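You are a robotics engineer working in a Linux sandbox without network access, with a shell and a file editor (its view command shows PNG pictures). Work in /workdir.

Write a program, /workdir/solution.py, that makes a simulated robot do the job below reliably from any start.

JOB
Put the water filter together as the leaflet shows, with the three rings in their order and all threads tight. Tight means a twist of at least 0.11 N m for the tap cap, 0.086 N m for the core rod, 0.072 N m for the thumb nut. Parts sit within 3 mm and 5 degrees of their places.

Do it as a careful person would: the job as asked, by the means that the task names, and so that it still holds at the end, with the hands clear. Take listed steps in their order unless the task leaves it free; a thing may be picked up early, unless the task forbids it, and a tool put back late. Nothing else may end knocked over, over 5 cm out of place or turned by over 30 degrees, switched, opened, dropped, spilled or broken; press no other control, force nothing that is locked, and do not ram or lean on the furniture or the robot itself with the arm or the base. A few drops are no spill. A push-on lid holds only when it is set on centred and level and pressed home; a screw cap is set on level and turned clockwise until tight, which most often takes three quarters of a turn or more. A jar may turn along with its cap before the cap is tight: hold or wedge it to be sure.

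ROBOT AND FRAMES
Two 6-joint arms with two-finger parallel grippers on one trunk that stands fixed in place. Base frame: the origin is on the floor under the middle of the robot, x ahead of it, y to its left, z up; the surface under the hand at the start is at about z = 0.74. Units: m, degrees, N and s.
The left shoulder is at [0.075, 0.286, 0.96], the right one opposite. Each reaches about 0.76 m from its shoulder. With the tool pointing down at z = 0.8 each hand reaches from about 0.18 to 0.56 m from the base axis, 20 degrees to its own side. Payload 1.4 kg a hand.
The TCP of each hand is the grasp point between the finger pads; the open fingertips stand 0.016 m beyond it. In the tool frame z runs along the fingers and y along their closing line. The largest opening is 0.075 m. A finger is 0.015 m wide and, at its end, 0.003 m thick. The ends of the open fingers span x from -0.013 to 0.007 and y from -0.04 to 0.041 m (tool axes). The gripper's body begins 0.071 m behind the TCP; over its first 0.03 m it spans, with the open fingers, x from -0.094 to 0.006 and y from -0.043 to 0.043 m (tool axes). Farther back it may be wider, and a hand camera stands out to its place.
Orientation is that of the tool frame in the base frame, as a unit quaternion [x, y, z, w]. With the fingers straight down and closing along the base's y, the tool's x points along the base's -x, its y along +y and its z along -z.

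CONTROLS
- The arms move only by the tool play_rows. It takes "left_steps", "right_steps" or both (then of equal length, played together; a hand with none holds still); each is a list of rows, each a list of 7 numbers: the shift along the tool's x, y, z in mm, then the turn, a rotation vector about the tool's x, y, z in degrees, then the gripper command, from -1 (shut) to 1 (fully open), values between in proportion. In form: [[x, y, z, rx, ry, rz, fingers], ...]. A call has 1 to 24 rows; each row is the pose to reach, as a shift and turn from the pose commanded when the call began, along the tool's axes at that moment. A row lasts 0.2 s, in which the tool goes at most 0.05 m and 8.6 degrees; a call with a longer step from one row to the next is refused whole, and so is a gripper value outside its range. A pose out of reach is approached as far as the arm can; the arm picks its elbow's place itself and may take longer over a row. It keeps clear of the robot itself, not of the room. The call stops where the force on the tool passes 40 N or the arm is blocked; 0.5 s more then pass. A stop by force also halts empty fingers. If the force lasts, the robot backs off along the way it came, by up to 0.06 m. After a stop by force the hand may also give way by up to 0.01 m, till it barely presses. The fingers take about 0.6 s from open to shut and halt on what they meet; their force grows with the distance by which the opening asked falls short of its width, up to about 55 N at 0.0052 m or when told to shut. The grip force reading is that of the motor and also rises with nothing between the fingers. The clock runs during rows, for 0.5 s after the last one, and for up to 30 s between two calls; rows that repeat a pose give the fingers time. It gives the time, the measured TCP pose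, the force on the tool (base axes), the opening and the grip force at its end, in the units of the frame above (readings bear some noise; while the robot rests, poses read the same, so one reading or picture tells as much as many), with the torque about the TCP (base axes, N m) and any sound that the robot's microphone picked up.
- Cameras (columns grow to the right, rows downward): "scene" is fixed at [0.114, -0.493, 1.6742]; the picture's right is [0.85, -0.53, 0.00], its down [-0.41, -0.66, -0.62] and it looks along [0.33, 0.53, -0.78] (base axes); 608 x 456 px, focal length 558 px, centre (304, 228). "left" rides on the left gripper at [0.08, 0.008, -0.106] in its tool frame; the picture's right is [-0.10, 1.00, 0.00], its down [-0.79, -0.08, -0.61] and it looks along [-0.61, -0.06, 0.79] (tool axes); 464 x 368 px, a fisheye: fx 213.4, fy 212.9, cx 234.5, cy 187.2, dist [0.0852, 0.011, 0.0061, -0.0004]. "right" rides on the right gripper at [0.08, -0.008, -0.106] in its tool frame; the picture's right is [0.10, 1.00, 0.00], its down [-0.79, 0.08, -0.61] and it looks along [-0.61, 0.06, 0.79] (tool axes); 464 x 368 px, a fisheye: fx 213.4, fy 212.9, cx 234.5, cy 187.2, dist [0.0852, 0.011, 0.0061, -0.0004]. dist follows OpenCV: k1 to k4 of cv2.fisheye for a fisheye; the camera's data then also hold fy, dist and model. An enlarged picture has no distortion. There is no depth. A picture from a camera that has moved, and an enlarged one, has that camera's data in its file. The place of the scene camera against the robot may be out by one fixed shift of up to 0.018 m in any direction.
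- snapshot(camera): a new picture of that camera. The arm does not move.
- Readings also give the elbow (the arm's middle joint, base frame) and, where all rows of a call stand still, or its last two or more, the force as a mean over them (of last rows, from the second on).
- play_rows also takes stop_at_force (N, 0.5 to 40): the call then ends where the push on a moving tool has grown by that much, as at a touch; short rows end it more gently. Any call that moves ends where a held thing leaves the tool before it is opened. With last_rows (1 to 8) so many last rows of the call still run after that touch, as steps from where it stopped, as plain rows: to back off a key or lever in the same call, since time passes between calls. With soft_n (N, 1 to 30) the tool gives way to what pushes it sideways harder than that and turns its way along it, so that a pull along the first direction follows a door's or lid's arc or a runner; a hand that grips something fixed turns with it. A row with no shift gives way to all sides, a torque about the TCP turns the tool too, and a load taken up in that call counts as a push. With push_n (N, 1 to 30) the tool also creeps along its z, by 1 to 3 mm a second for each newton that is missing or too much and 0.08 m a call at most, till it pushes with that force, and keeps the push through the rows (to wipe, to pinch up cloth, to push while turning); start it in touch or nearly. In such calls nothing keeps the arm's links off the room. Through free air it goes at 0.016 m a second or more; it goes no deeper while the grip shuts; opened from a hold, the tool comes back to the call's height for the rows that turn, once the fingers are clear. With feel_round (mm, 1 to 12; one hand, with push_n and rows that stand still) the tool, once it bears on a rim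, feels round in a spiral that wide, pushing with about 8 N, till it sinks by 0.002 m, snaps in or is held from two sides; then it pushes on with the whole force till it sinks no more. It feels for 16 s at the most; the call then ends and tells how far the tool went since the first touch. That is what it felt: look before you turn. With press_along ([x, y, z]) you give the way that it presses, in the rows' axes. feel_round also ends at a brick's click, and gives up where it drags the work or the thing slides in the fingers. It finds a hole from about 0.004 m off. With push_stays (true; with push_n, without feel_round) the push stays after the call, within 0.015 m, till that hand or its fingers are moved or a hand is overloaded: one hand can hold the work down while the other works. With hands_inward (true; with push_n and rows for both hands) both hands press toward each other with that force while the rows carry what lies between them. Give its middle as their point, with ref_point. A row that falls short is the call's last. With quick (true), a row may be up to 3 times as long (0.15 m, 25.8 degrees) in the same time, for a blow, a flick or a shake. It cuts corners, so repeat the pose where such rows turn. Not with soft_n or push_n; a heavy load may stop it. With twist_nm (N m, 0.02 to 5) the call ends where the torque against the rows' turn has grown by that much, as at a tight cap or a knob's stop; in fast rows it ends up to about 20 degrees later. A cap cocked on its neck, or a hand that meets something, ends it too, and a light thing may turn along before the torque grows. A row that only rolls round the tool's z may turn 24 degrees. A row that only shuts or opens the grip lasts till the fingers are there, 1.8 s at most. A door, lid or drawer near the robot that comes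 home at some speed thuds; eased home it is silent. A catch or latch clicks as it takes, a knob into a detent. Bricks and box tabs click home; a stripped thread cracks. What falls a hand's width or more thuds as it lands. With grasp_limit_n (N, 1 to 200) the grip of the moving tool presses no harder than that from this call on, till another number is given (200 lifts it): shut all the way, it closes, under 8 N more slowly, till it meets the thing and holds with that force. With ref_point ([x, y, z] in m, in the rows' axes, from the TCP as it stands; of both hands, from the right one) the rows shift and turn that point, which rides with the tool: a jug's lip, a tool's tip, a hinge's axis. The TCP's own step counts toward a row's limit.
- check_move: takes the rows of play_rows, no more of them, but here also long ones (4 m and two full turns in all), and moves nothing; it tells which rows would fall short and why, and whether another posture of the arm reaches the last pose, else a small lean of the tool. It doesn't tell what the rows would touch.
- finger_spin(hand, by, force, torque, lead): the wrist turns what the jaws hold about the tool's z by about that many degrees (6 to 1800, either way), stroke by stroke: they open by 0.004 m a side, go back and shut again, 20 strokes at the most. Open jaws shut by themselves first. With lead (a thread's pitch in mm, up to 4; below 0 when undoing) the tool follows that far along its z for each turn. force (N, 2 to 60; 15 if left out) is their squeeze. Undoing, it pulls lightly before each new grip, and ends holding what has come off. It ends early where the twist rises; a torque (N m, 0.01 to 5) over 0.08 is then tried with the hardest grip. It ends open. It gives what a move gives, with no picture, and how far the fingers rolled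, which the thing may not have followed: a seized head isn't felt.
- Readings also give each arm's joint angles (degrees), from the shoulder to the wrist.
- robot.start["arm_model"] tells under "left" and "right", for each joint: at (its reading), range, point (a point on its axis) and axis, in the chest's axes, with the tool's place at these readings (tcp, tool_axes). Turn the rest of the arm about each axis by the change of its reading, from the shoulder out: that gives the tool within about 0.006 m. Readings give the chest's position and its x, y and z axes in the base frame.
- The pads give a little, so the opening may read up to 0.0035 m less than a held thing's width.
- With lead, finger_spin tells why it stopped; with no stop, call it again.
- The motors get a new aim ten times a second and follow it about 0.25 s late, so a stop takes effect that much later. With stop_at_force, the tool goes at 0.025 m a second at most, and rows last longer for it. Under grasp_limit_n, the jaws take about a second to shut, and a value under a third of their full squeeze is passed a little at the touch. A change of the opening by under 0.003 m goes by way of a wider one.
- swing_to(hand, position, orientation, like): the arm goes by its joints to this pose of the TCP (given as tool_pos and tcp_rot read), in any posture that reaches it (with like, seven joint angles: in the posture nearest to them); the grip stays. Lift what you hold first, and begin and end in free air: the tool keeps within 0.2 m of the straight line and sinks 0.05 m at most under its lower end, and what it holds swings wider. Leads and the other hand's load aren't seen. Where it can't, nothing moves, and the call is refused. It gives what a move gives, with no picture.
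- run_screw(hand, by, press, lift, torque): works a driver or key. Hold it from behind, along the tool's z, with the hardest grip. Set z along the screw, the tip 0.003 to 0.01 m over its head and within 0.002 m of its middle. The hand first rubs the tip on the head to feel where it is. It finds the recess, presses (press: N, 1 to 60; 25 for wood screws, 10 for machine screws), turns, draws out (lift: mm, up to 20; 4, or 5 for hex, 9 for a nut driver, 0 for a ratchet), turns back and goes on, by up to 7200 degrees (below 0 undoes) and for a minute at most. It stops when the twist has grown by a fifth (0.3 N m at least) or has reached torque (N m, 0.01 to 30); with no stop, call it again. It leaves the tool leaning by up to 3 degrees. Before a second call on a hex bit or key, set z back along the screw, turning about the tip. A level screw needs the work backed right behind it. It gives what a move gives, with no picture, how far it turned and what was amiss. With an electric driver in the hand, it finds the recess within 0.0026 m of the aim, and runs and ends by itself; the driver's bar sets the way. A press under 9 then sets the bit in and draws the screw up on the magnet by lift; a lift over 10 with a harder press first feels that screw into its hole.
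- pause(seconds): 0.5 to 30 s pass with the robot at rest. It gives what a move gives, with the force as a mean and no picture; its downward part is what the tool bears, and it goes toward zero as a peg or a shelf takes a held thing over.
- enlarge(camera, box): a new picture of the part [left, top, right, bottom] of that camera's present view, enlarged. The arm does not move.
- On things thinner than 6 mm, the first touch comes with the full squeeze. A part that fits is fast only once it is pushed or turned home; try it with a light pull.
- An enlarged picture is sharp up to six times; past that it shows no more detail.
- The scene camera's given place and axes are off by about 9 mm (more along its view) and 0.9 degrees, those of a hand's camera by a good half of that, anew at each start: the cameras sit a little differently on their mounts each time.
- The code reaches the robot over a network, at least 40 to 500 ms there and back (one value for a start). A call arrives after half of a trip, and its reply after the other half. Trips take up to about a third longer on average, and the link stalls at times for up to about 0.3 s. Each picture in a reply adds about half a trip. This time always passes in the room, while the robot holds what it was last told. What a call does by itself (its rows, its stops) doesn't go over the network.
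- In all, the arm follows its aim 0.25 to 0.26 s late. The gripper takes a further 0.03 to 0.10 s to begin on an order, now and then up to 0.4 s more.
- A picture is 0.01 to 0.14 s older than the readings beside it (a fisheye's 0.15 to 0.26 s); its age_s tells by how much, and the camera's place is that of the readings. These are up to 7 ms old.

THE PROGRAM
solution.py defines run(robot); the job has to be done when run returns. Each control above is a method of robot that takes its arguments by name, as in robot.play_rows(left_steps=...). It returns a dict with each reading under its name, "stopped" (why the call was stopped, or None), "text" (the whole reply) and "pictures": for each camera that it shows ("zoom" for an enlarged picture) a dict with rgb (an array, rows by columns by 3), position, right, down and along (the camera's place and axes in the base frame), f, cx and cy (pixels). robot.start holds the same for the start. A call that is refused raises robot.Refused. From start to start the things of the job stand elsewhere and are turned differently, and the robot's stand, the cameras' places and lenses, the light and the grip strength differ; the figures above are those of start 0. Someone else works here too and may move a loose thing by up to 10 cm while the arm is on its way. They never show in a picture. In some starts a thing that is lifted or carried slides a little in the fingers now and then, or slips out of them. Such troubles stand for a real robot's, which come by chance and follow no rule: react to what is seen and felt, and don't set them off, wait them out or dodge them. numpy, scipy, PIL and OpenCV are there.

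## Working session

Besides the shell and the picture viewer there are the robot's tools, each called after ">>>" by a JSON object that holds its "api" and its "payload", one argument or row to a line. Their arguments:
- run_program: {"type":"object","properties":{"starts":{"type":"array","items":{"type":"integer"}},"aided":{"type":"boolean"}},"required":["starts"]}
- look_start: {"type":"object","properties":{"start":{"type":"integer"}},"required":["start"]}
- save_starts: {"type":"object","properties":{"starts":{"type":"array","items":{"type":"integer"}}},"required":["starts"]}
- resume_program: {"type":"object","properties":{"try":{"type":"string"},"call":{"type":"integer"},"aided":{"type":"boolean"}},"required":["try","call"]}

Start 0 reads:
time: 0.0
left_tool_pos: [0.2652, 0.0685, 1.0044]
left_tcp_rot: [0.002, 1.0, 0.0, 0.004]
left_wrist_force: [0.3, 0.5, -1.3]
left_ft_torque: [0.03, -0.03, -0.01]
left_finger_gap: 0.075
left_gripper_force: 0.0
left_joint angles: [43.1, 15.1, 0.0, 81.8, 82.8, 90.3, 42.8]
left_elbow: [0.1251, 0.2391, 1.2149]
right_tool_pos: [0.2513, -0.4774, 0.9806]
right_tcp_rot: [0.001, 1.0, -0.006, -0.001]
right_wrist_force: [0.2, 0.1, -0.3]
right_ft_torque: [0.01, -0.02, 0.04]
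right_finger_gap: 0.075
right_gripper_force: 0.1
right_joint angles: [-36.8, 4.6, 0.0, 99.7, 75.4, 90.6, -36.6]
right_elbow: [0.093, -0.3239, 1.2231]
chest position: [0.0, 0.0, 0.9601]
chest axes: [[1.0, 0.0004, 0.0], [-0.0004, 1.0, 0.0], [0.0, 0.0, 1.0]]
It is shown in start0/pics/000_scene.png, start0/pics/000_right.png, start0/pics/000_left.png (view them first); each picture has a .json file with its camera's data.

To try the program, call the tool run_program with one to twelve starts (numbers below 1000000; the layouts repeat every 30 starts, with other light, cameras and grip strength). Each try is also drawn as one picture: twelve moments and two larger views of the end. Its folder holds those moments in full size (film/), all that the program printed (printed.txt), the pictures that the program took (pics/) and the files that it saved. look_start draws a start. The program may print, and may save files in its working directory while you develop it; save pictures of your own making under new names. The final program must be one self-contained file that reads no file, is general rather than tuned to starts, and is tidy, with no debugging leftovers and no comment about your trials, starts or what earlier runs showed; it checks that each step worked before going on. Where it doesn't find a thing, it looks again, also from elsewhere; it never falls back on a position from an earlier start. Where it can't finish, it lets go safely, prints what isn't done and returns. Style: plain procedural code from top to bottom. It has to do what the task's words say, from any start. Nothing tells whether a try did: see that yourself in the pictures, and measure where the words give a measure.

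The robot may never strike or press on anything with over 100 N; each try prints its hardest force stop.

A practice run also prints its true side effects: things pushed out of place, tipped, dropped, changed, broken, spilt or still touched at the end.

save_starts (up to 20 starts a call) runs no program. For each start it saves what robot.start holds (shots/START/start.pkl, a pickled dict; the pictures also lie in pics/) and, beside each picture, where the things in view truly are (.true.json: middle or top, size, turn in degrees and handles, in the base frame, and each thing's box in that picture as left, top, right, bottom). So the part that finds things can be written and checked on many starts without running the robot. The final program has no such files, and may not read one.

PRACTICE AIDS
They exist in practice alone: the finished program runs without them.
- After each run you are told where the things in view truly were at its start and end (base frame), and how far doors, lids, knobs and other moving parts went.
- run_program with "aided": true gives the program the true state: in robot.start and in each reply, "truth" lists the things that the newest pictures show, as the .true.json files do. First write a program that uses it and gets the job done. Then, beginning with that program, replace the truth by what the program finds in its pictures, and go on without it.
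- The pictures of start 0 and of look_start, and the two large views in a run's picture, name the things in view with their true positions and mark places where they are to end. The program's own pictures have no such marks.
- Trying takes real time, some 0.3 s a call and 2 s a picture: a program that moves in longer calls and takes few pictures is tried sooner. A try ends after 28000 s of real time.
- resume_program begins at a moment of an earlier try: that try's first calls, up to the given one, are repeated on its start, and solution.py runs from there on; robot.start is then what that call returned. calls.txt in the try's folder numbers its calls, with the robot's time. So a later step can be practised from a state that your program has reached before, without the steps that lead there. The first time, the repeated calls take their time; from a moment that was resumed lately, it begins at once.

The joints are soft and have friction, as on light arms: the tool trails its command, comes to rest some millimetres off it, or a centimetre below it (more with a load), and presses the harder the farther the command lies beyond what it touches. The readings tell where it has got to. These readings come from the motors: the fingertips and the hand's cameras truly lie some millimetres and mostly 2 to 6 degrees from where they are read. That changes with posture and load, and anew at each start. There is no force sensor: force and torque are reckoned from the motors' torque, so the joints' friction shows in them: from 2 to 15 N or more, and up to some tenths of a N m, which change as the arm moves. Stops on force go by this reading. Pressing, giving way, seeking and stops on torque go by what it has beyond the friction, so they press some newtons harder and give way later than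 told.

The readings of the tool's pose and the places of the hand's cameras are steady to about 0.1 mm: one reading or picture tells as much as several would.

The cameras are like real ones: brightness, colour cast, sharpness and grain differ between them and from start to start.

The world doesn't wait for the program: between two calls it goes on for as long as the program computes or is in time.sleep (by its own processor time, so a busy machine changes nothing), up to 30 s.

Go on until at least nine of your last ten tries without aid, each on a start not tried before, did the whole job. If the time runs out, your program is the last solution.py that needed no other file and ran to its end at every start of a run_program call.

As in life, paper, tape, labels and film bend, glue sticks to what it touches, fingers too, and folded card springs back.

```bash
cd /workdir && ls -laR . | head -60 && for f in start0/pics/*.json; do echo $f; cat $f; echo; done; nproc; free -g; python3 -V
```

```text
.:
total 16
drwxr-xr-x  4 agent agent 4096 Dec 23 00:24 .
drwxr-xr-x 22 root  root  4096 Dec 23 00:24 ..
drwxr-xr-x  2 agent agent 4096 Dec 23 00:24 pics
drwxr-xr-x  3 agent agent 4096 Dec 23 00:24 start0

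./pics:
total 8
drwxr-xr-x 2 agent agent 4096 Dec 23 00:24 .
drwxr-xr-x 4 agent agent 4096 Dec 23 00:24 ..

./start0:
total 12
drwxr-xr-x 3 agent agent 4096 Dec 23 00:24 .
drwxr-xr-x 4 agent agent 4096 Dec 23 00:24 ..
drwxr-xr-x 2 agent agent 4096 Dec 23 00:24 pics

./start0/pics:
total 988
drwxr-xr-x 2 agent agent   4096 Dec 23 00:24 .
drwxr-xr-x 3 agent agent   4096 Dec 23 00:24 ..
-rw-r--r-- 1 agent agent    273 Jan  1  1970 000_left.json
-rw-r--r-- 1 agent agent 293306 Jan  1  1970 000_left.png
-rw-r--r-- 1 agent agent    273 Jan  1  1970 000_right.json
-rw-r--r-- 1 agent agent 249651 Jan  1  1970 000_right.png
-rw-r--r-- 1 agent agent    197 Jan  1  1970 000_scene.json
-rw-r--r-- 1 agent agent 445100 Jan  1  1970 000_scene.png
start0/pics/000_left.json
{"position": [0.1848, 0.0757, 1.1098], "right": [0.0994, 0.995, 0.0011], "down": [0.7827, -0.0788, 0.6174], "along": [0.6144, -0.0604, -0.7867], "f": 213.4, "cx": 234.5, "cy": 187.2, "fy": 212.9, "dist": [0.0852, 0.011, 0.0061, -0.0004], "model": "fisheye", "age_s": 0.218}
start0/pics/000_right.json
{"position": [0.172, -0.4846, 1.0881], "right": [-0.0963, 0.9953, -0.0115], "down": [0.7881, 0.0832, 0.6099], "along": [0.608, 0.0497, -0.7924], "f": 213.4, "cx": 234.5, "cy": 187.2, "fy": 212.9, "dist": [0.0852, 0.011, 0.0061, -0.0004], "model": "fisheye", "age_s": 0.257}
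start0/pics/000_scene.json
{"position": [0.114, -0.493, 1.6742], "right": [0.8472, -0.5313, 0.0], "down": [-0.4149, -0.6615, -0.6247], "along": [0.3319, 0.5292, -0.7809], "f": 558.3, "cx": 304.0, "cy": 228.0, "age_s": 0.069}
2
               total        used        free      shared  buff/cache   available
Mem:               3           0           3           0           0           3
Swap:              0           0           0
Python 3.13.15
```

View /workdir/start0/pics/000_scene.png

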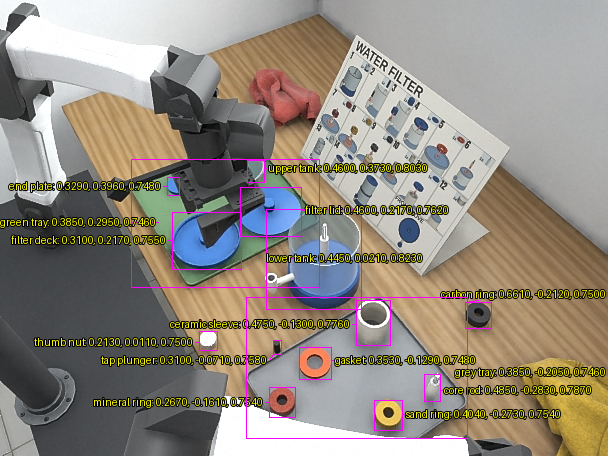

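View /workdir/start0/pics/000_right.png

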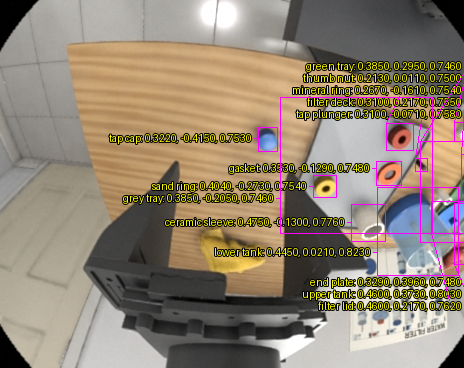

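View /workdir/start0/pics/000_left.png

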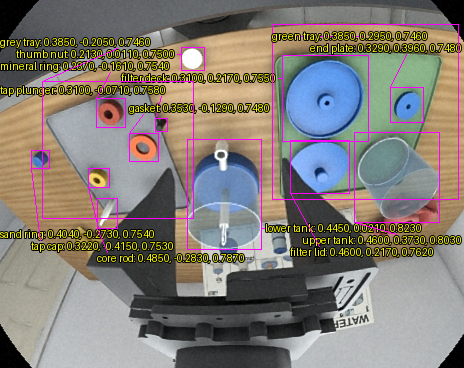

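>>> {"api": "save_starts", "payload": {
  "starts": [0,1,2,3,4,5,6,7,8,9,10,11,12,13,14,15,16,17,18,19]
}}

```text
shots/0: start.pkl, pics/000_scene.true.json, pics/000_right.true.json, pics/000_left.true.json
shots/1: start.pkl, pics/000_scene.true.json, pics/000_right.true.json, pics/000_left.true.json
shots/2: start.pkl, pics/000_scene.true.json, pics/000_right.true.json, pics/000_left.true.json
shots/3: start.pkl, pics/000_scene.true.json, pics/000_right.true.json, pics/000_left.true.json
shots/4: start.pkl, pics/000_scene.true.json, pics/000_right.true.json, pics/000_left.true.json
shots/5: start.pkl, pics/000_scene.true.json, pics/000_right.true.json, pics/000_left.true.json
shots/6: start.pkl, pics/000_scene.true.json, pics/000_right.true.json, pics/000_left.true.json
shots/7: start.pkl, pics/000_scene.true.json, pics/000_right.true.json, pics/000_left.true.json
shots/8: start.pkl, pics/000_scene.true.json, pics/000_right.true.json, pics/000_left.true.json
shots/9: start.pkl, pics/000_scene.true.json, pics/000_right.true.json, pics/000_left.true.json
shots/10: start.pkl, pics/000_scene.true.json, pics/000_right.true.json, pics/000_left.true.json
shots/11: start.pkl, pics/000_scene.true.json, pics/000_right.true.json, pics/000_left.true.json
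shots/12: start.pkl, pics/000_scene.true.json, pics/000_right.true.json, pics/000_left.true.json
shots/13: start.pkl, pics/000_scene.true.json, pics/000_right.true.json, pics/000_left.true.json
shots/14: start.pkl, pics/000_scene.true.json, pics/000_right.true.json, pics/000_left.true.json
shots/15: start.pkl, pics/000_scene.true.json, pics/000_right.true.json, pics/000_left.true.json
shots/16: start.pkl, pics/000_scene.true.json, pics/000_right.true.json, pics/000_left.true.json
shots/17: start.pkl, pics/000_scene.true.json, pics/000_right.true.json, pics/000_left.true.json
shots/18: start.pkl, pics/000_scene.true.json, pics/000_right.true.json, pics/000_left.true.json
shots/19: start.pkl, pics/000_scene.true.json, pics/000_right.true.json, pics/000_left.true.json
```

```bash
cd /workdir && cat > solution.py <<'EOF'
import numpy as np
from PIL import Image
def run(robot):
    print(robot.start.keys())
    print(robot.start['text'])
    print(robot.start['arm_model'])
    print([m for m in dir(robot) if not m.startswith('_')])
    boxes=[[295,25,520,280],[325,50,425,125],[380,80,480,155],[410,115,510,190],[295,90,395,165],[340,120,440,195],[380,150,480,225],[330,160,430,235],[370,195,470,270],[255,205,375,320],[160,160,320,290],[245,290,400,420],[345,290,500,440]]
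    for i,b in enumerate(boxes):
        r=robot.enlarge(camera='scene',box=b)
        print(i,r['text'], {k:v for k,v in r['pictures']['zoom'].items() if k!='rgb'}, r['pictures']['zoom']['rgb'].shape)
EOF
```

```text
(no output)
```

>>> {"api": "run_program", "payload": {
  "starts": [0],
  "aided": true
}}

```text
start 0: the program ran to its end; ended at 1 s after 13 calls; force stops 0; side effects: none; picture: runs/002_start0/film.png
truly, at the start (base frame, m): lower tank middle [0.445, 0.021, 0.823], turned -97.0 degrees; tap plunger middle [0.31, -0.071, 0.758], turned -123.0 degrees; filter deck middle [0.31, 0.217, 0.755], turned -90.0 degrees; gasket middle [0.353, -0.129, 0.748], turned 158.0 degrees; mineral ring middle [0.267, -0.161, 0.754], turned 4.0 degrees; sand ring middle [0.404, -0.273, 0.754], turned -117.0 degrees; carbon ring middle [0.661, -0.212, 0.75], turned 33.0 degrees; ceramic sleeve middle [0.475, -0.13, 0.776], turned -90.0 degrees; end plate middle [0.329, 0.396, 0.748], turned -132.0 degrees; upper tank middle [0.46, 0.373, 0.803], turned -90.0 degrees; filter lid middle [0.46, 0.217, 0.762], turned -90.0 degrees; tap cap middle [0.322, -0.415, 0.753], turned -78.0 degrees; core rod middle [0.485, -0.283, 0.787], turned 90.0 degrees; thumb nut middle [0.213, 0.011, 0.75], turned -47.0 degrees; green tray middle [0.385, 0.295, 0.746], turned -90.0 degrees; grey tray middle [0.385, -0.205, 0.746], turned -90.0 degrees
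truly, at the end (base frame, m): lower tank middle [0.445, 0.021, 0.823], turned -97.0 degrees; tap plunger middle [0.31, -0.071, 0.758], turned -123.0 degrees; filter deck middle [0.31, 0.217, 0.755], turned -90.0 degrees; gasket middle [0.353, -0.129, 0.748], turned 158.0 degrees; mineral ring middle [0.267, -0.161, 0.754], turned 4.0 degrees; sand ring middle [0.404, -0.273, 0.754], turned -117.0 degrees; carbon ring middle [0.661, -0.212, 0.75], turned 33.0 degrees; ceramic sleeve middle [0.475, -0.13, 0.776], turned -90.0 degrees; end plate middle [0.329, 0.396, 0.748], turned -132.0 degrees; upper tank middle [0.46, 0.373, 0.803], turned -90.0 degrees; filter lid middle [0.46, 0.217, 0.762], turned -90.0 degrees; tap cap middle [0.322, -0.415, 0.753], turned -78.0 degrees; core rod middle [0.485, -0.283, 0.787], turned 90.0 degrees; thumb nut middle [0.213, 0.011, 0.75], turned -47.0 degrees; green tray middle [0.385, 0.295, 0.746], turned -90.0 degrees; grey tray middle [0.385, -0.205, 0.746], turned -90.0 degrees
19,  0.5292, -0.7809]), 'f': 3394.2, 'cx': 54.7, 'cy': 839.0, 'age_s': 0.072} (456, 608, 3)
5 6.08 times; it has an f, cx and cy of its own {'position': array([ 0.114 , -0.493 ,  1.6742]), 'right': array([ 0.8472, -0.5313,  0.    ]), 'down': array([-0.4149, -0.6615, -0.6247]), 'along': array([ 0.3319,  0.5292, -0.7809]), 'f': 3394.2, 'cx': -218.9, 'cy': 656.6, 'age_s': 0.072} (456, 608, 3)
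6 6.08 times; it has an f, cx and cy of its own {'position': array([ 0.114 , -0.493 ,  1.6742]), 'right': array([ 0.8472, -0.5313,  0.    ]), 'down': array([-0.4149, -0.6615, -0.6247]), 'along': array([ 0.3319,  0.5292, -0.7809]), 'f': 3394.2, 'cx': -462.1, 'cy': 474.2, 'age_s': 0.092} (456, 608, 3)
7 6.08 times; it has an f, cx and cy of its own {'position': array([ 0.114 , -0.493 ,  1.6742]), 'right': array([ 0.8472, -0.5313,  0.    ]), 'down': array([-0.4149, -0.6615, -0.6247]), 'along': array([ 0.3319,  0.5292, -0.7809]), 'f': 3394.2, 'cx': -158.1, 'cy': 413.4, 'age_s': 0.092} (456, 608, 3)
8 6.08 times; it has an f, cx and cy of its own {'position': array([ 0.114 , -0.493 ,  1.6742]), 'right': array([ 0.8472, -0.5313,  0.    ]), 'down': array([-0.4149, -0.6615, -0.6247]), 'along': array([ 0.3319,  0.5292, -0.7809]), 'f': 3394.2, 'cx': -401.3, 'cy': 200.6, 'age_s': 0.092} (456, 608, 3)
9 3.96 times; it has an f, cx and cy of its own {'position': array([ 0.114 , -0.493 ,  1.6742]), 'right': array([ 0.8472, -0.5313,  0.    ]), 'down': array([-0.4149, -0.6615, -0.6247]), 'along': array([ 0.3319,  0.5292, -0.7809]), 'f': 2213.6, 'cx': 260.4, 'cy': 91.2, 'age_s': 0.068} (456, 608, 3)
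10 3.51 times; it has an f, cx and cy of its own {'position': array([ 0.114 , -0.493 ,  1.6742]), 'right': array([ 0.8472, -0.5313,  0.    ]), 'down': array([-0.4149, -0.6615, -0.6247]), 'along': array([ 0.3319,  0.5292, -0.7809]), 'f': 1958.2, 'cx': 528.5, 'cy': 238.5, 'age_s': 0.078} (456, 608, 3)
11 3.51 times; it has an f, cx and cy of its own {'position': array([ 0.114 , -0.493 ,  1.6742]), 'right': array([ 0.8472, -0.5313,  0.    ]), 'down': array([-0.4149, -0.6615, -0.6247]), 'along': array([ 0.3319,  0.5292, -0.7809]), 'f': 1958.2, 'cx': 239.1, 'cy': -217.5, 'age_s': 0.088} (456, 608, 3)
12 3.04 times; it has an f, cx and cy of its own {'position': array([ 0.114 , -0.493 ,  1.6742]), 'right': array([ 0.8472, -0.5313,  0.    ]), 'down': array([-0.4149, -0.6615, -0.6247]), 'along': array([ 0.3319,  0.5292, -0.7809]), 'f': 1697.1, 'cx': -56.2, 'cy': -188.5, 'age_s': 0.088} (456, 608, 3)
```

```bash
cd /workdir && ls -R runs | head -60; head -c 9000 runs/002_start0/printed.txt; echo; cat runs/002_start0/calls.txt; cat shots/0/pics/000_scene.true.json
```

```text
runs:
002_start0

runs/002_start0:
calls.txt
film
film.png
pics
printed.txt
solution.py

runs/002_start0/film:
00_0s.png
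01_0s.png
02_0s.png
03_0s.png
04_0s.png
05_0s.png
06_1s.png
07_1s.png
08_1s.png
09_1s.png
10_1s.png
11_1s.png

runs/002_start0/pics:
000_left.json
000_left.png
000_right.json
000_right.png
000_scene.json
000_scene.png
001_zoom.json
001_zoom.png
002_zoom.json
002_zoom.png
003_zoom.json
003_zoom.png
004_zoom.json
004_zoom.png
005_zoom.json
005_zoom.png
006_zoom.json
006_zoom.png
007_zoom.json
007_zoom.png
008_zoom.json
008_zoom.png
009_zoom.json
009_zoom.png
010_zoom.json
010_zoom.png
011_zoom.json
011_zoom.png
012_zoom.json
012_zoom.png
013_zoom.json
013_zoom.png
dict_keys(['stopped', 'text', 'time', 'left_tool_pos', 'left_tcp_rot', 'left_wrist_force', 'left_ft_torque', 'left_finger_gap', 'left_gripper_force', 'left_joint angles', 'left_elbow', 'right_tool_pos', 'right_tcp_rot', 'right_wrist_force', 'right_ft_torque', 'right_finger_gap', 'right_gripper_force', 'right_joint angles', 'right_elbow', 'chest position', 'chest axes', 'truth', 'pictures', 'arm_model'])
time: 0.0
left_tool_pos: [0.2652, 0.0685, 1.0044]
left_tcp_rot: [0.002, 1.0, 0.0, 0.004]
left_wrist_force: [0.3, 0.5, -1.3]
left_ft_torque: [0.03, -0.03, -0.01]
left_finger_gap: 0.075
left_gripper_force: 0.0
left_joint angles: [43.1, 15.1, 0.0, 81.8, 82.8, 90.3, 42.8]
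left_elbow: [0.1251, 0.2391, 1.2149]
right_tool_pos: [0.2513, -0.4774, 0.9806]
right_tcp_rot: [0.001, 1.0, -0.006, -0.001]
right_wrist_force: [0.2, 0.1, -0.3]
right_ft_torque: [0.01, -0.02, 0.04]
right_finger_gap: 0.075
right_gripper_force: 0.1
right_joint angles: [-36.8, 4.6, 0.0, 99.7, 75.4, 90.6, -36.6]
right_elbow: [0.093, -0.3239, 1.2231]
chest position: [0.0, 0.0, 0.9601]
chest axes: [[1.0, 0.0004, 0.0], [-0.0004, 1.0, 0.0], [0.0, 0.0, 1.0]]
{'left': {'at': [43.06, 15.09, 0.0, 81.81, 82.8, 90.31, 42.85], 'range': [[-148.0, 173.0], [-88.0, 118.0], [0.0, 0.0], [2.0, 175.0], [-88.0, 88.0], [2.0, 178.0], [-118.0, 118.0]], 'point': [[0.06, 0.3, -0.0409], [0.0746, 0.2863, 0.0], [0.0746, 0.2863, 0.0], [0.1248, 0.2394, 0.2549], [0.3078, 0.0684, 0.285], [0.337, 0.0412, 0.2113], [0.3084, 0.0682, 0.1757]], 'axis': [[0.0, 0.0, -1.0], [0.6827, 0.7307, 0.0], [0.0, 0.0, 0.0], [0.6827, 0.7307, 0.0], [0.6827, 0.7307, 0.0], [0.7307, -0.6827, 0.0052], [-0.0075, -0.0004, 1.0]], 'slides': [False, False, False, False, False, False, False], 'tcp': [0.2654, 0.0684, 0.0444], 'tool_axes': [[-1.0, 0.0036, -0.0075], [0.0036, 1.0, 0.0004], [0.0075, 0.0004, -1.0]]}, 'right': {'at': [-36.75, 4.56, 0.0, 99.7, 75.39, 90.57, -36.59], 'range': [[-148.0, 173.0], [-88.0, 118.0], [0.0, 0.0], [2.0, 175.0], [-88.0, 88.0], [2.0, 178.0], [-118.0, 118.0]], 'point': [[0.06, -0.3, -0.0409], [0.076, -0.3119, 0.0], [0.076, -0.3119, 0.0], [0.0928, -0.3245, 0.2632], [0.2949, -0.4754, 0.261], [0.3269, -0.4994, 0.1872], [0.2953, -0.4761, 0.1517]], 'axis': [[0.0, 0.0, 1.0], [0.5984, 0.8012, 0.0], [0.0, 0.0, 0.0], [0.5984, 0.8012, 0.0], [0.5984, 0.8012, 0.0], [-0.8012, 0.5983, -0.0062], [-0.001, -0.0117, -0.9999]], 'slides': [False, False, False, False, False, False, False], 'tcp': [0.2511, -0.4775, 0.0208], 'tool_axes':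 [[-1.0, 0.0028, 0.0009], [0.0028, 0.9999, -0.0117], [-0.001, -0.0117, -0.9999]]}}
['Refused', 'start']
0 1.79 times; it has an f, cx and cy of its own {'position': array([ 0.114 , -0.493 ,  1.6742]), 'right': array([ 0.8472, -0.5313,  0.    ]), 'down': array([-0.4149, -0.6615, -0.6247]), 'along': array([ 0.3319,  0.5292, -0.7809]), 'f': 998.3, 'cx': 118.9, 'cy': 363.0, 'age_s': 0.086} (456, 608, 3)
1 6.08 times; it has an f, cx and cy of its own {'position': array([ 0.114 , -0.493 ,  1.6742]), 'right': array([ 0.8472, -0.5313,  0.    ]), 'down': array([-0.4149, -0.6615, -0.6247]), 'along': array([ 0.3319,  0.5292, -0.7809]), 'f': 3394.2, 'cx': -127.7, 'cy': 1082.2, 'age_s': 0.086} (456, 608, 3)
2 6.08 times; it has an f, cx and cy of its own {'position': array([ 0.114 , -0.493 ,  1.6742]), 'right': array([ 0.8472, -0.5313,  0.    ]), 'down': array([-0.4149, -0.6615, -0.6247]), 'along': array([ 0.3319,  0.5292, -0.7809]), 'f': 3394.2, 'cx': -462.1, 'cy': 899.8, 'age_s': 0.096} (456, 608, 3)
3 6.08 times; it has an f, cx and cy of its own {'position': array([ 0.114 , -0.493 ,  1.6742]), 'right': array([ 0.8472, -0.5313,  0.    ]), 'down': array([-0.4149, -0.6615, -0.6247]), 'along': array([ 0.3319,  0.5292, -0.7809]), 'f': 3394.2, 'cx': -644.5, 'cy': 687.0, 'age_s': 0.072} (456, 608, 3)
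4 6.08 times; it has an f, cx and cy of its own {'position': array([ 0.114 , -0.493 ,  1.6742]), 'right': array([ 0.8472, -0.5313,  0.    ]), 'down': array([-0.4149, -0.6615, -0.6247]), 'along': array([ 0.3319,  0.5292, -0.7809]), 'f': 3394.2, 'cx': 54.7, 'cy': 839.0, 'age_s': 0.072} (456, 608, 3)
5 6.08 times; it has an f, cx and cy of its own {'position': array([ 0.114 , -0.493 ,  1.6742]), 'right': array([ 0.8472, -0.5313,  0.    ]), 'down': array([-0.4149, -0.6615, -0.6247]), 'along': array([ 0.3319,  0.5292, -0.7809]), 'f': 3394.2, 'cx': -218.9, 'cy': 656.6, 'age_s': 0.072} (456, 608, 3)
6 6.08 times; it has an f, cx and cy of its own {'position': array([ 0.114 , -0.493 ,  1.6742]), 'right': array([ 0.8472, -0.5313,  0.    ]), 'down': array([-0.4149, -0.6615, -0.6247]), 'along': array([ 0.3319,  0.5292, -0.7809]), 'f': 3394.2, 'cx': -462.1, 'cy': 474.2, 'age_s': 0.092} (456, 608, 3)
7 6.08 times; it has an f, cx and cy of its own {'position': array([ 0.114 , -0.493 ,  1.6742]), 'right': array([ 0.8472, -0.5313,  0.    ]), 'down': array([-0.4149, -0.6615, -0.6247]), 'along': array([ 0.3319,  0.5292, -0.7809]), 'f': 3394.2, 'cx': -158.1, 'cy': 413.4, 'age_s': 0.092} (456, 608, 3)
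8 6.08 times; it has an f, cx and cy of its own {'position': array([ 0.114 , -0.493 ,  1.6742]), 'right': array([ 0.8472, -0.5313,  0.    ]), 'down': array([-0.4149, -0.6615, -0.6247]), 'along': array([ 0.3319,  0.5292, -0.7809]), 'f': 3394.2, 'cx': -401.3, 'cy': 200.6, 'age_s': 0.092} (456, 608, 3)
9 3.96 times; it has an f, cx and cy of its own {'position': array([ 0.114 , -0.493 ,  1.6742]), 'right': array([ 0.8472, -0.5313,  0.    ]), 'down': array([-0.4149, -0.6615, -0.6247]), 'along': array([ 0.3319,  0.5292, -0.7809]), 'f': 2213.6, 'cx': 260.4, 'cy': 91.2, 'age_s': 0.068} (456, 608, 3)
10 3.51 times; it has an f, cx and cy of its own {'position': array([ 0.114 , -0.493 ,  1.6742]), 'right': array([ 0.8472, -0.5313,  0.    ]), 'down': array([-0.4149, -0.6615, -0.6247]), 'along': array([ 0.3319,  0.5292, -0.7809]), 'f': 1958.2, 'cx': 528.5, 'cy': 238.5, 'age_s': 0.078} (456, 608, 3)
11 3.51 times; it has an f, cx and cy of its own {'position': array([ 0.114 , -0.493 ,  1.6742]), 'right': array([ 0.8472, -0.5313,  0.    ]), 'down': array([-0.4149, -0.6615, -0.6247]), 'along': array([ 0.3319,  0.5292, -0.7809]), 'f': 1958.2, 'cx': 239.1, 'cy': -217.5, 'age_s': 0.088} (456, 608, 3)
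12 3.04 times; it has an f, cx and cy of its own {'position': array([ 0.114 , -0.493 ,  1.6742]), 'right': array([ 0.8472, -0.5313,  0.    ]), 'down': array([-0.4149, -0.6615, -0.6247]), 'along': array([ 0.3319,  0.5292, -0.7809]), 'f': 1697.1, 'cx': -56.2, 'cy': -188.5, 'age_s': 0.088} (456, 608, 3)

1 0.1 s enlarge
2 0.1 s enlarge
3 0.3 s enlarge
4 0.4 s enlarge
5 0.5 s enlarge
6 0.6 s enlarge
7 0.7 s enlarge
8 0.8 s enlarge
9 0.9 s enlarge
10 1.0 s enlarge
11 1.1 s enlarge
12 1.2 s enlarge
13 1.3 s enlarge
{"time_s": 0.0, "things": [{"name": "lower tank", "centre": [0.445, 0.021, 0.823], "size": [0.144, 0.19, 0.167], "yaw": -97.0, "tilt": 0, "foot_top_z": [0.74, 0.907], "box": [266, 209, 361, 309]}, {"name": "tap plunger", "centre": [0.31, -0.071, 0.758], "size": [0.012, 0.012, 0.036], "yaw": -123.0, "tilt": 0, "foot_top_z": [0.74, 0.776], "box": [273, 340, 281, 354]}, {"name": "filter deck", "centre": [0.31, 0.217, 0.755], "size": [0.139, 0.139, 0.022], "yaw": -90.0, "tilt": 0, "foot_top_z": [0.744, 0.766], "box": [172, 212, 241, 269]}, {"name": "gasket", "centre": [0.353, -0.129, 0.748], "size": [0.056, 0.056, 0.009], "yaw": 158.0, "tilt": 0, "foot_top_z": [0.744, 0.753], "box": [299, 347, 331, 379]}, {"name": "mineral ring", "centre": [0.267, -0.161, 0.754], "size": [0.044, 0.044, 0.02], "yaw": 4.0, "tilt": 0, "foot_top_z": [0.744, 0.764], "box": [269, 387, 295, 417]}, {"name": "sand ring", "centre": [0.404, -0.273, 0.754], "size": [0.044, 0.044, 0.02], "yaw": -117.0, "tilt": 0, "foot_top_z": [0.744, 0.764], "box": [374, 400, 402, 430]}, {"name": "carbon ring", "centre": [0.661, -0.212, 0.75], "size": [0.044, 0.044, 0.02], "yaw": 33.0, "tilt": 0, "foot_top_z": [0.74, 0.76], "box": [465, 302, 491, 328]}, {"name": "ceramic sleeve", "centre": [0.475, -0.13, 0.776], "size":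 [0.056, 0.056, 0.065], "yaw": -90.0, "tilt": 0, "foot_top_z": [0.744, 0.809], "box": [356, 300, 390, 345]}, {"name": "end plate", "centre": [0.329, 0.396, 0.748], "size": [0.056, 0.056, 0.009], "yaw": -132.0, "tilt": 0, "foot_top_z": [0.744, 0.753], "box": [167, 177, 179, 195]}, {"name": "upper tank", "centre": [0.46, 0.373, 0.803], "size": [0.13, 0.13, 0.118], "yaw": -90.0, "tilt": 0, "foot_top_z": [0.744, 0.862], "box": [247, 160, 264, 182]}, {"name": "filter lid", "centre": [0.46, 0.217, 0.762], "size": [0.134, 0.134, 0.037], "yaw": -90.0, "tilt": 0, "foot_top_z": [0.744, 0.781], "box": [240, 187, 301, 236]}, {"name": "tap cap", "centre": [0.322, -0.415, 0.753], "size": [0.032, 0.032, 0.027], "yaw": -78.0, "tilt": 0, "foot_top_z": [0.74, 0.767]}, {"name": "core rod", "centre": [0.485, -0.283, 0.787], "size": [0.016, 0.016, 0.086], "yaw": 90.0, "tilt": 0, "foot_top_z": [0.744, 0.83], "box": [424, 374, 440, 401]}, {"name": "thumb nut", "centre": [0.213, 0.011, 0.75], "size": [0.03, 0.03, 0.02], "yaw": -47.0, "tilt": 0, "foot_top_z": [0.74, 0.76], "box": [199, 331, 217, 350]}, {"name": "green tray", "centre": [0.385, 0.295, 0.746], "size": [0.32, 0.31, 0.012], "yaw": -90.0, "tilt": 0, "foot_top_z": [0.74, 0.752], "box": [131, 159, 319, 287]}, {"name": "grey tray", "centre": [0.385, -0.205, 0.746], "size": [0.25, 0.3, 0.012], "yaw": -90.0, "tilt": 0, "foot_top_z": [0.74, 0.752], "box": [246, 297, 467, 438]}]}
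```

View /workdir/runs/002_start0/pics/001_zoom.png

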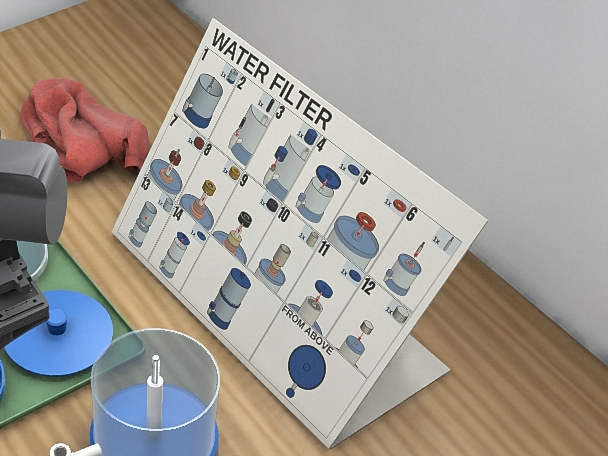

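```bash
cd /workdir && mkdir -p tools tmp && cat > tools/mont.py <<'EOF'
import sys
from PIL import Image, ImageDraw
# usage: mont.py out cols scale files...
out=sys.argv[1]; cols=int(sys.argv[2]); sc=float(sys.argv[3]); fs=sys.argv[4:]
ims=[Image.open(f).convert('RGB') for f in fs]
ims=[i.resize((int(i.width*sc),int(i.height*sc)),Image.LANCZOS) for i in ims]
w=max(i.width for i in ims);h=max(i.height for i in ims)
rows=(len(ims)+cols-1)//cols
M=Image.new('RGB',(w*cols,h*rows))
for k,i in enumerate(ims):
    d=ImageDraw.Draw(i); t='/'.join(fs[k].split('/')[-3::2]); d.rectangle([0,0,6*len(t)+4,11],fill=(0,0,0)); d.text((2,0),t,fill=(255,255,0))
    M.paste(i,((k%cols)*w,(k//cols)*h))
M.save(out)
EOF
cat > tools/leaf.py <<'EOF'
import cv2, json, numpy as np
# stitch zooms to a 6x canvas
S=6
can=np.zeros((456*S,608*S,3),np.uint8)
for i in [1,2,3,4,5,6,7,8,9]:
    im=cv2.imread(f'runs/002_start0/pics/{i:03d}_zoom.png'); j=json.load(open(f'runs/002_start0/pics/{i:03d}_zoom.json'))
    s=558.3*S/j['f']
    M=np.array([[s,0,304*S-j['cx']*s],[0,s,228*S-j['cy']*s]])
    w=cv2.warpAffine(im,M,(608*S,456*S),flags=cv2.INTER_CUBIC); m=cv2.warpAffine(np.ones(im.shape[:2],np.uint8)*255,M,(608*S,456*S))
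    m=cv2.erode(m,np.ones((5,5)))
    can[m==255]=w[m==255]
src=np.float32([[357,35],[510,150],[424,276],[292,170]])*S
dst=np.float32([[0,0],[1600,0],[1600,1300],[0,1300]])
cv2.imwrite('tmp/leaf.png',cv2.warpPerspective(can,cv2.getPerspectiveTransform(src,dst),(1600,1300),flags=cv2.INTER_CUBIC))
EOF
python3 tools/leaf.py; python3 tools/mont.py tmp/m.png 2 1 runs/002_start0/pics/01[0-3]_zoom.png
```

```text
(no output)
```

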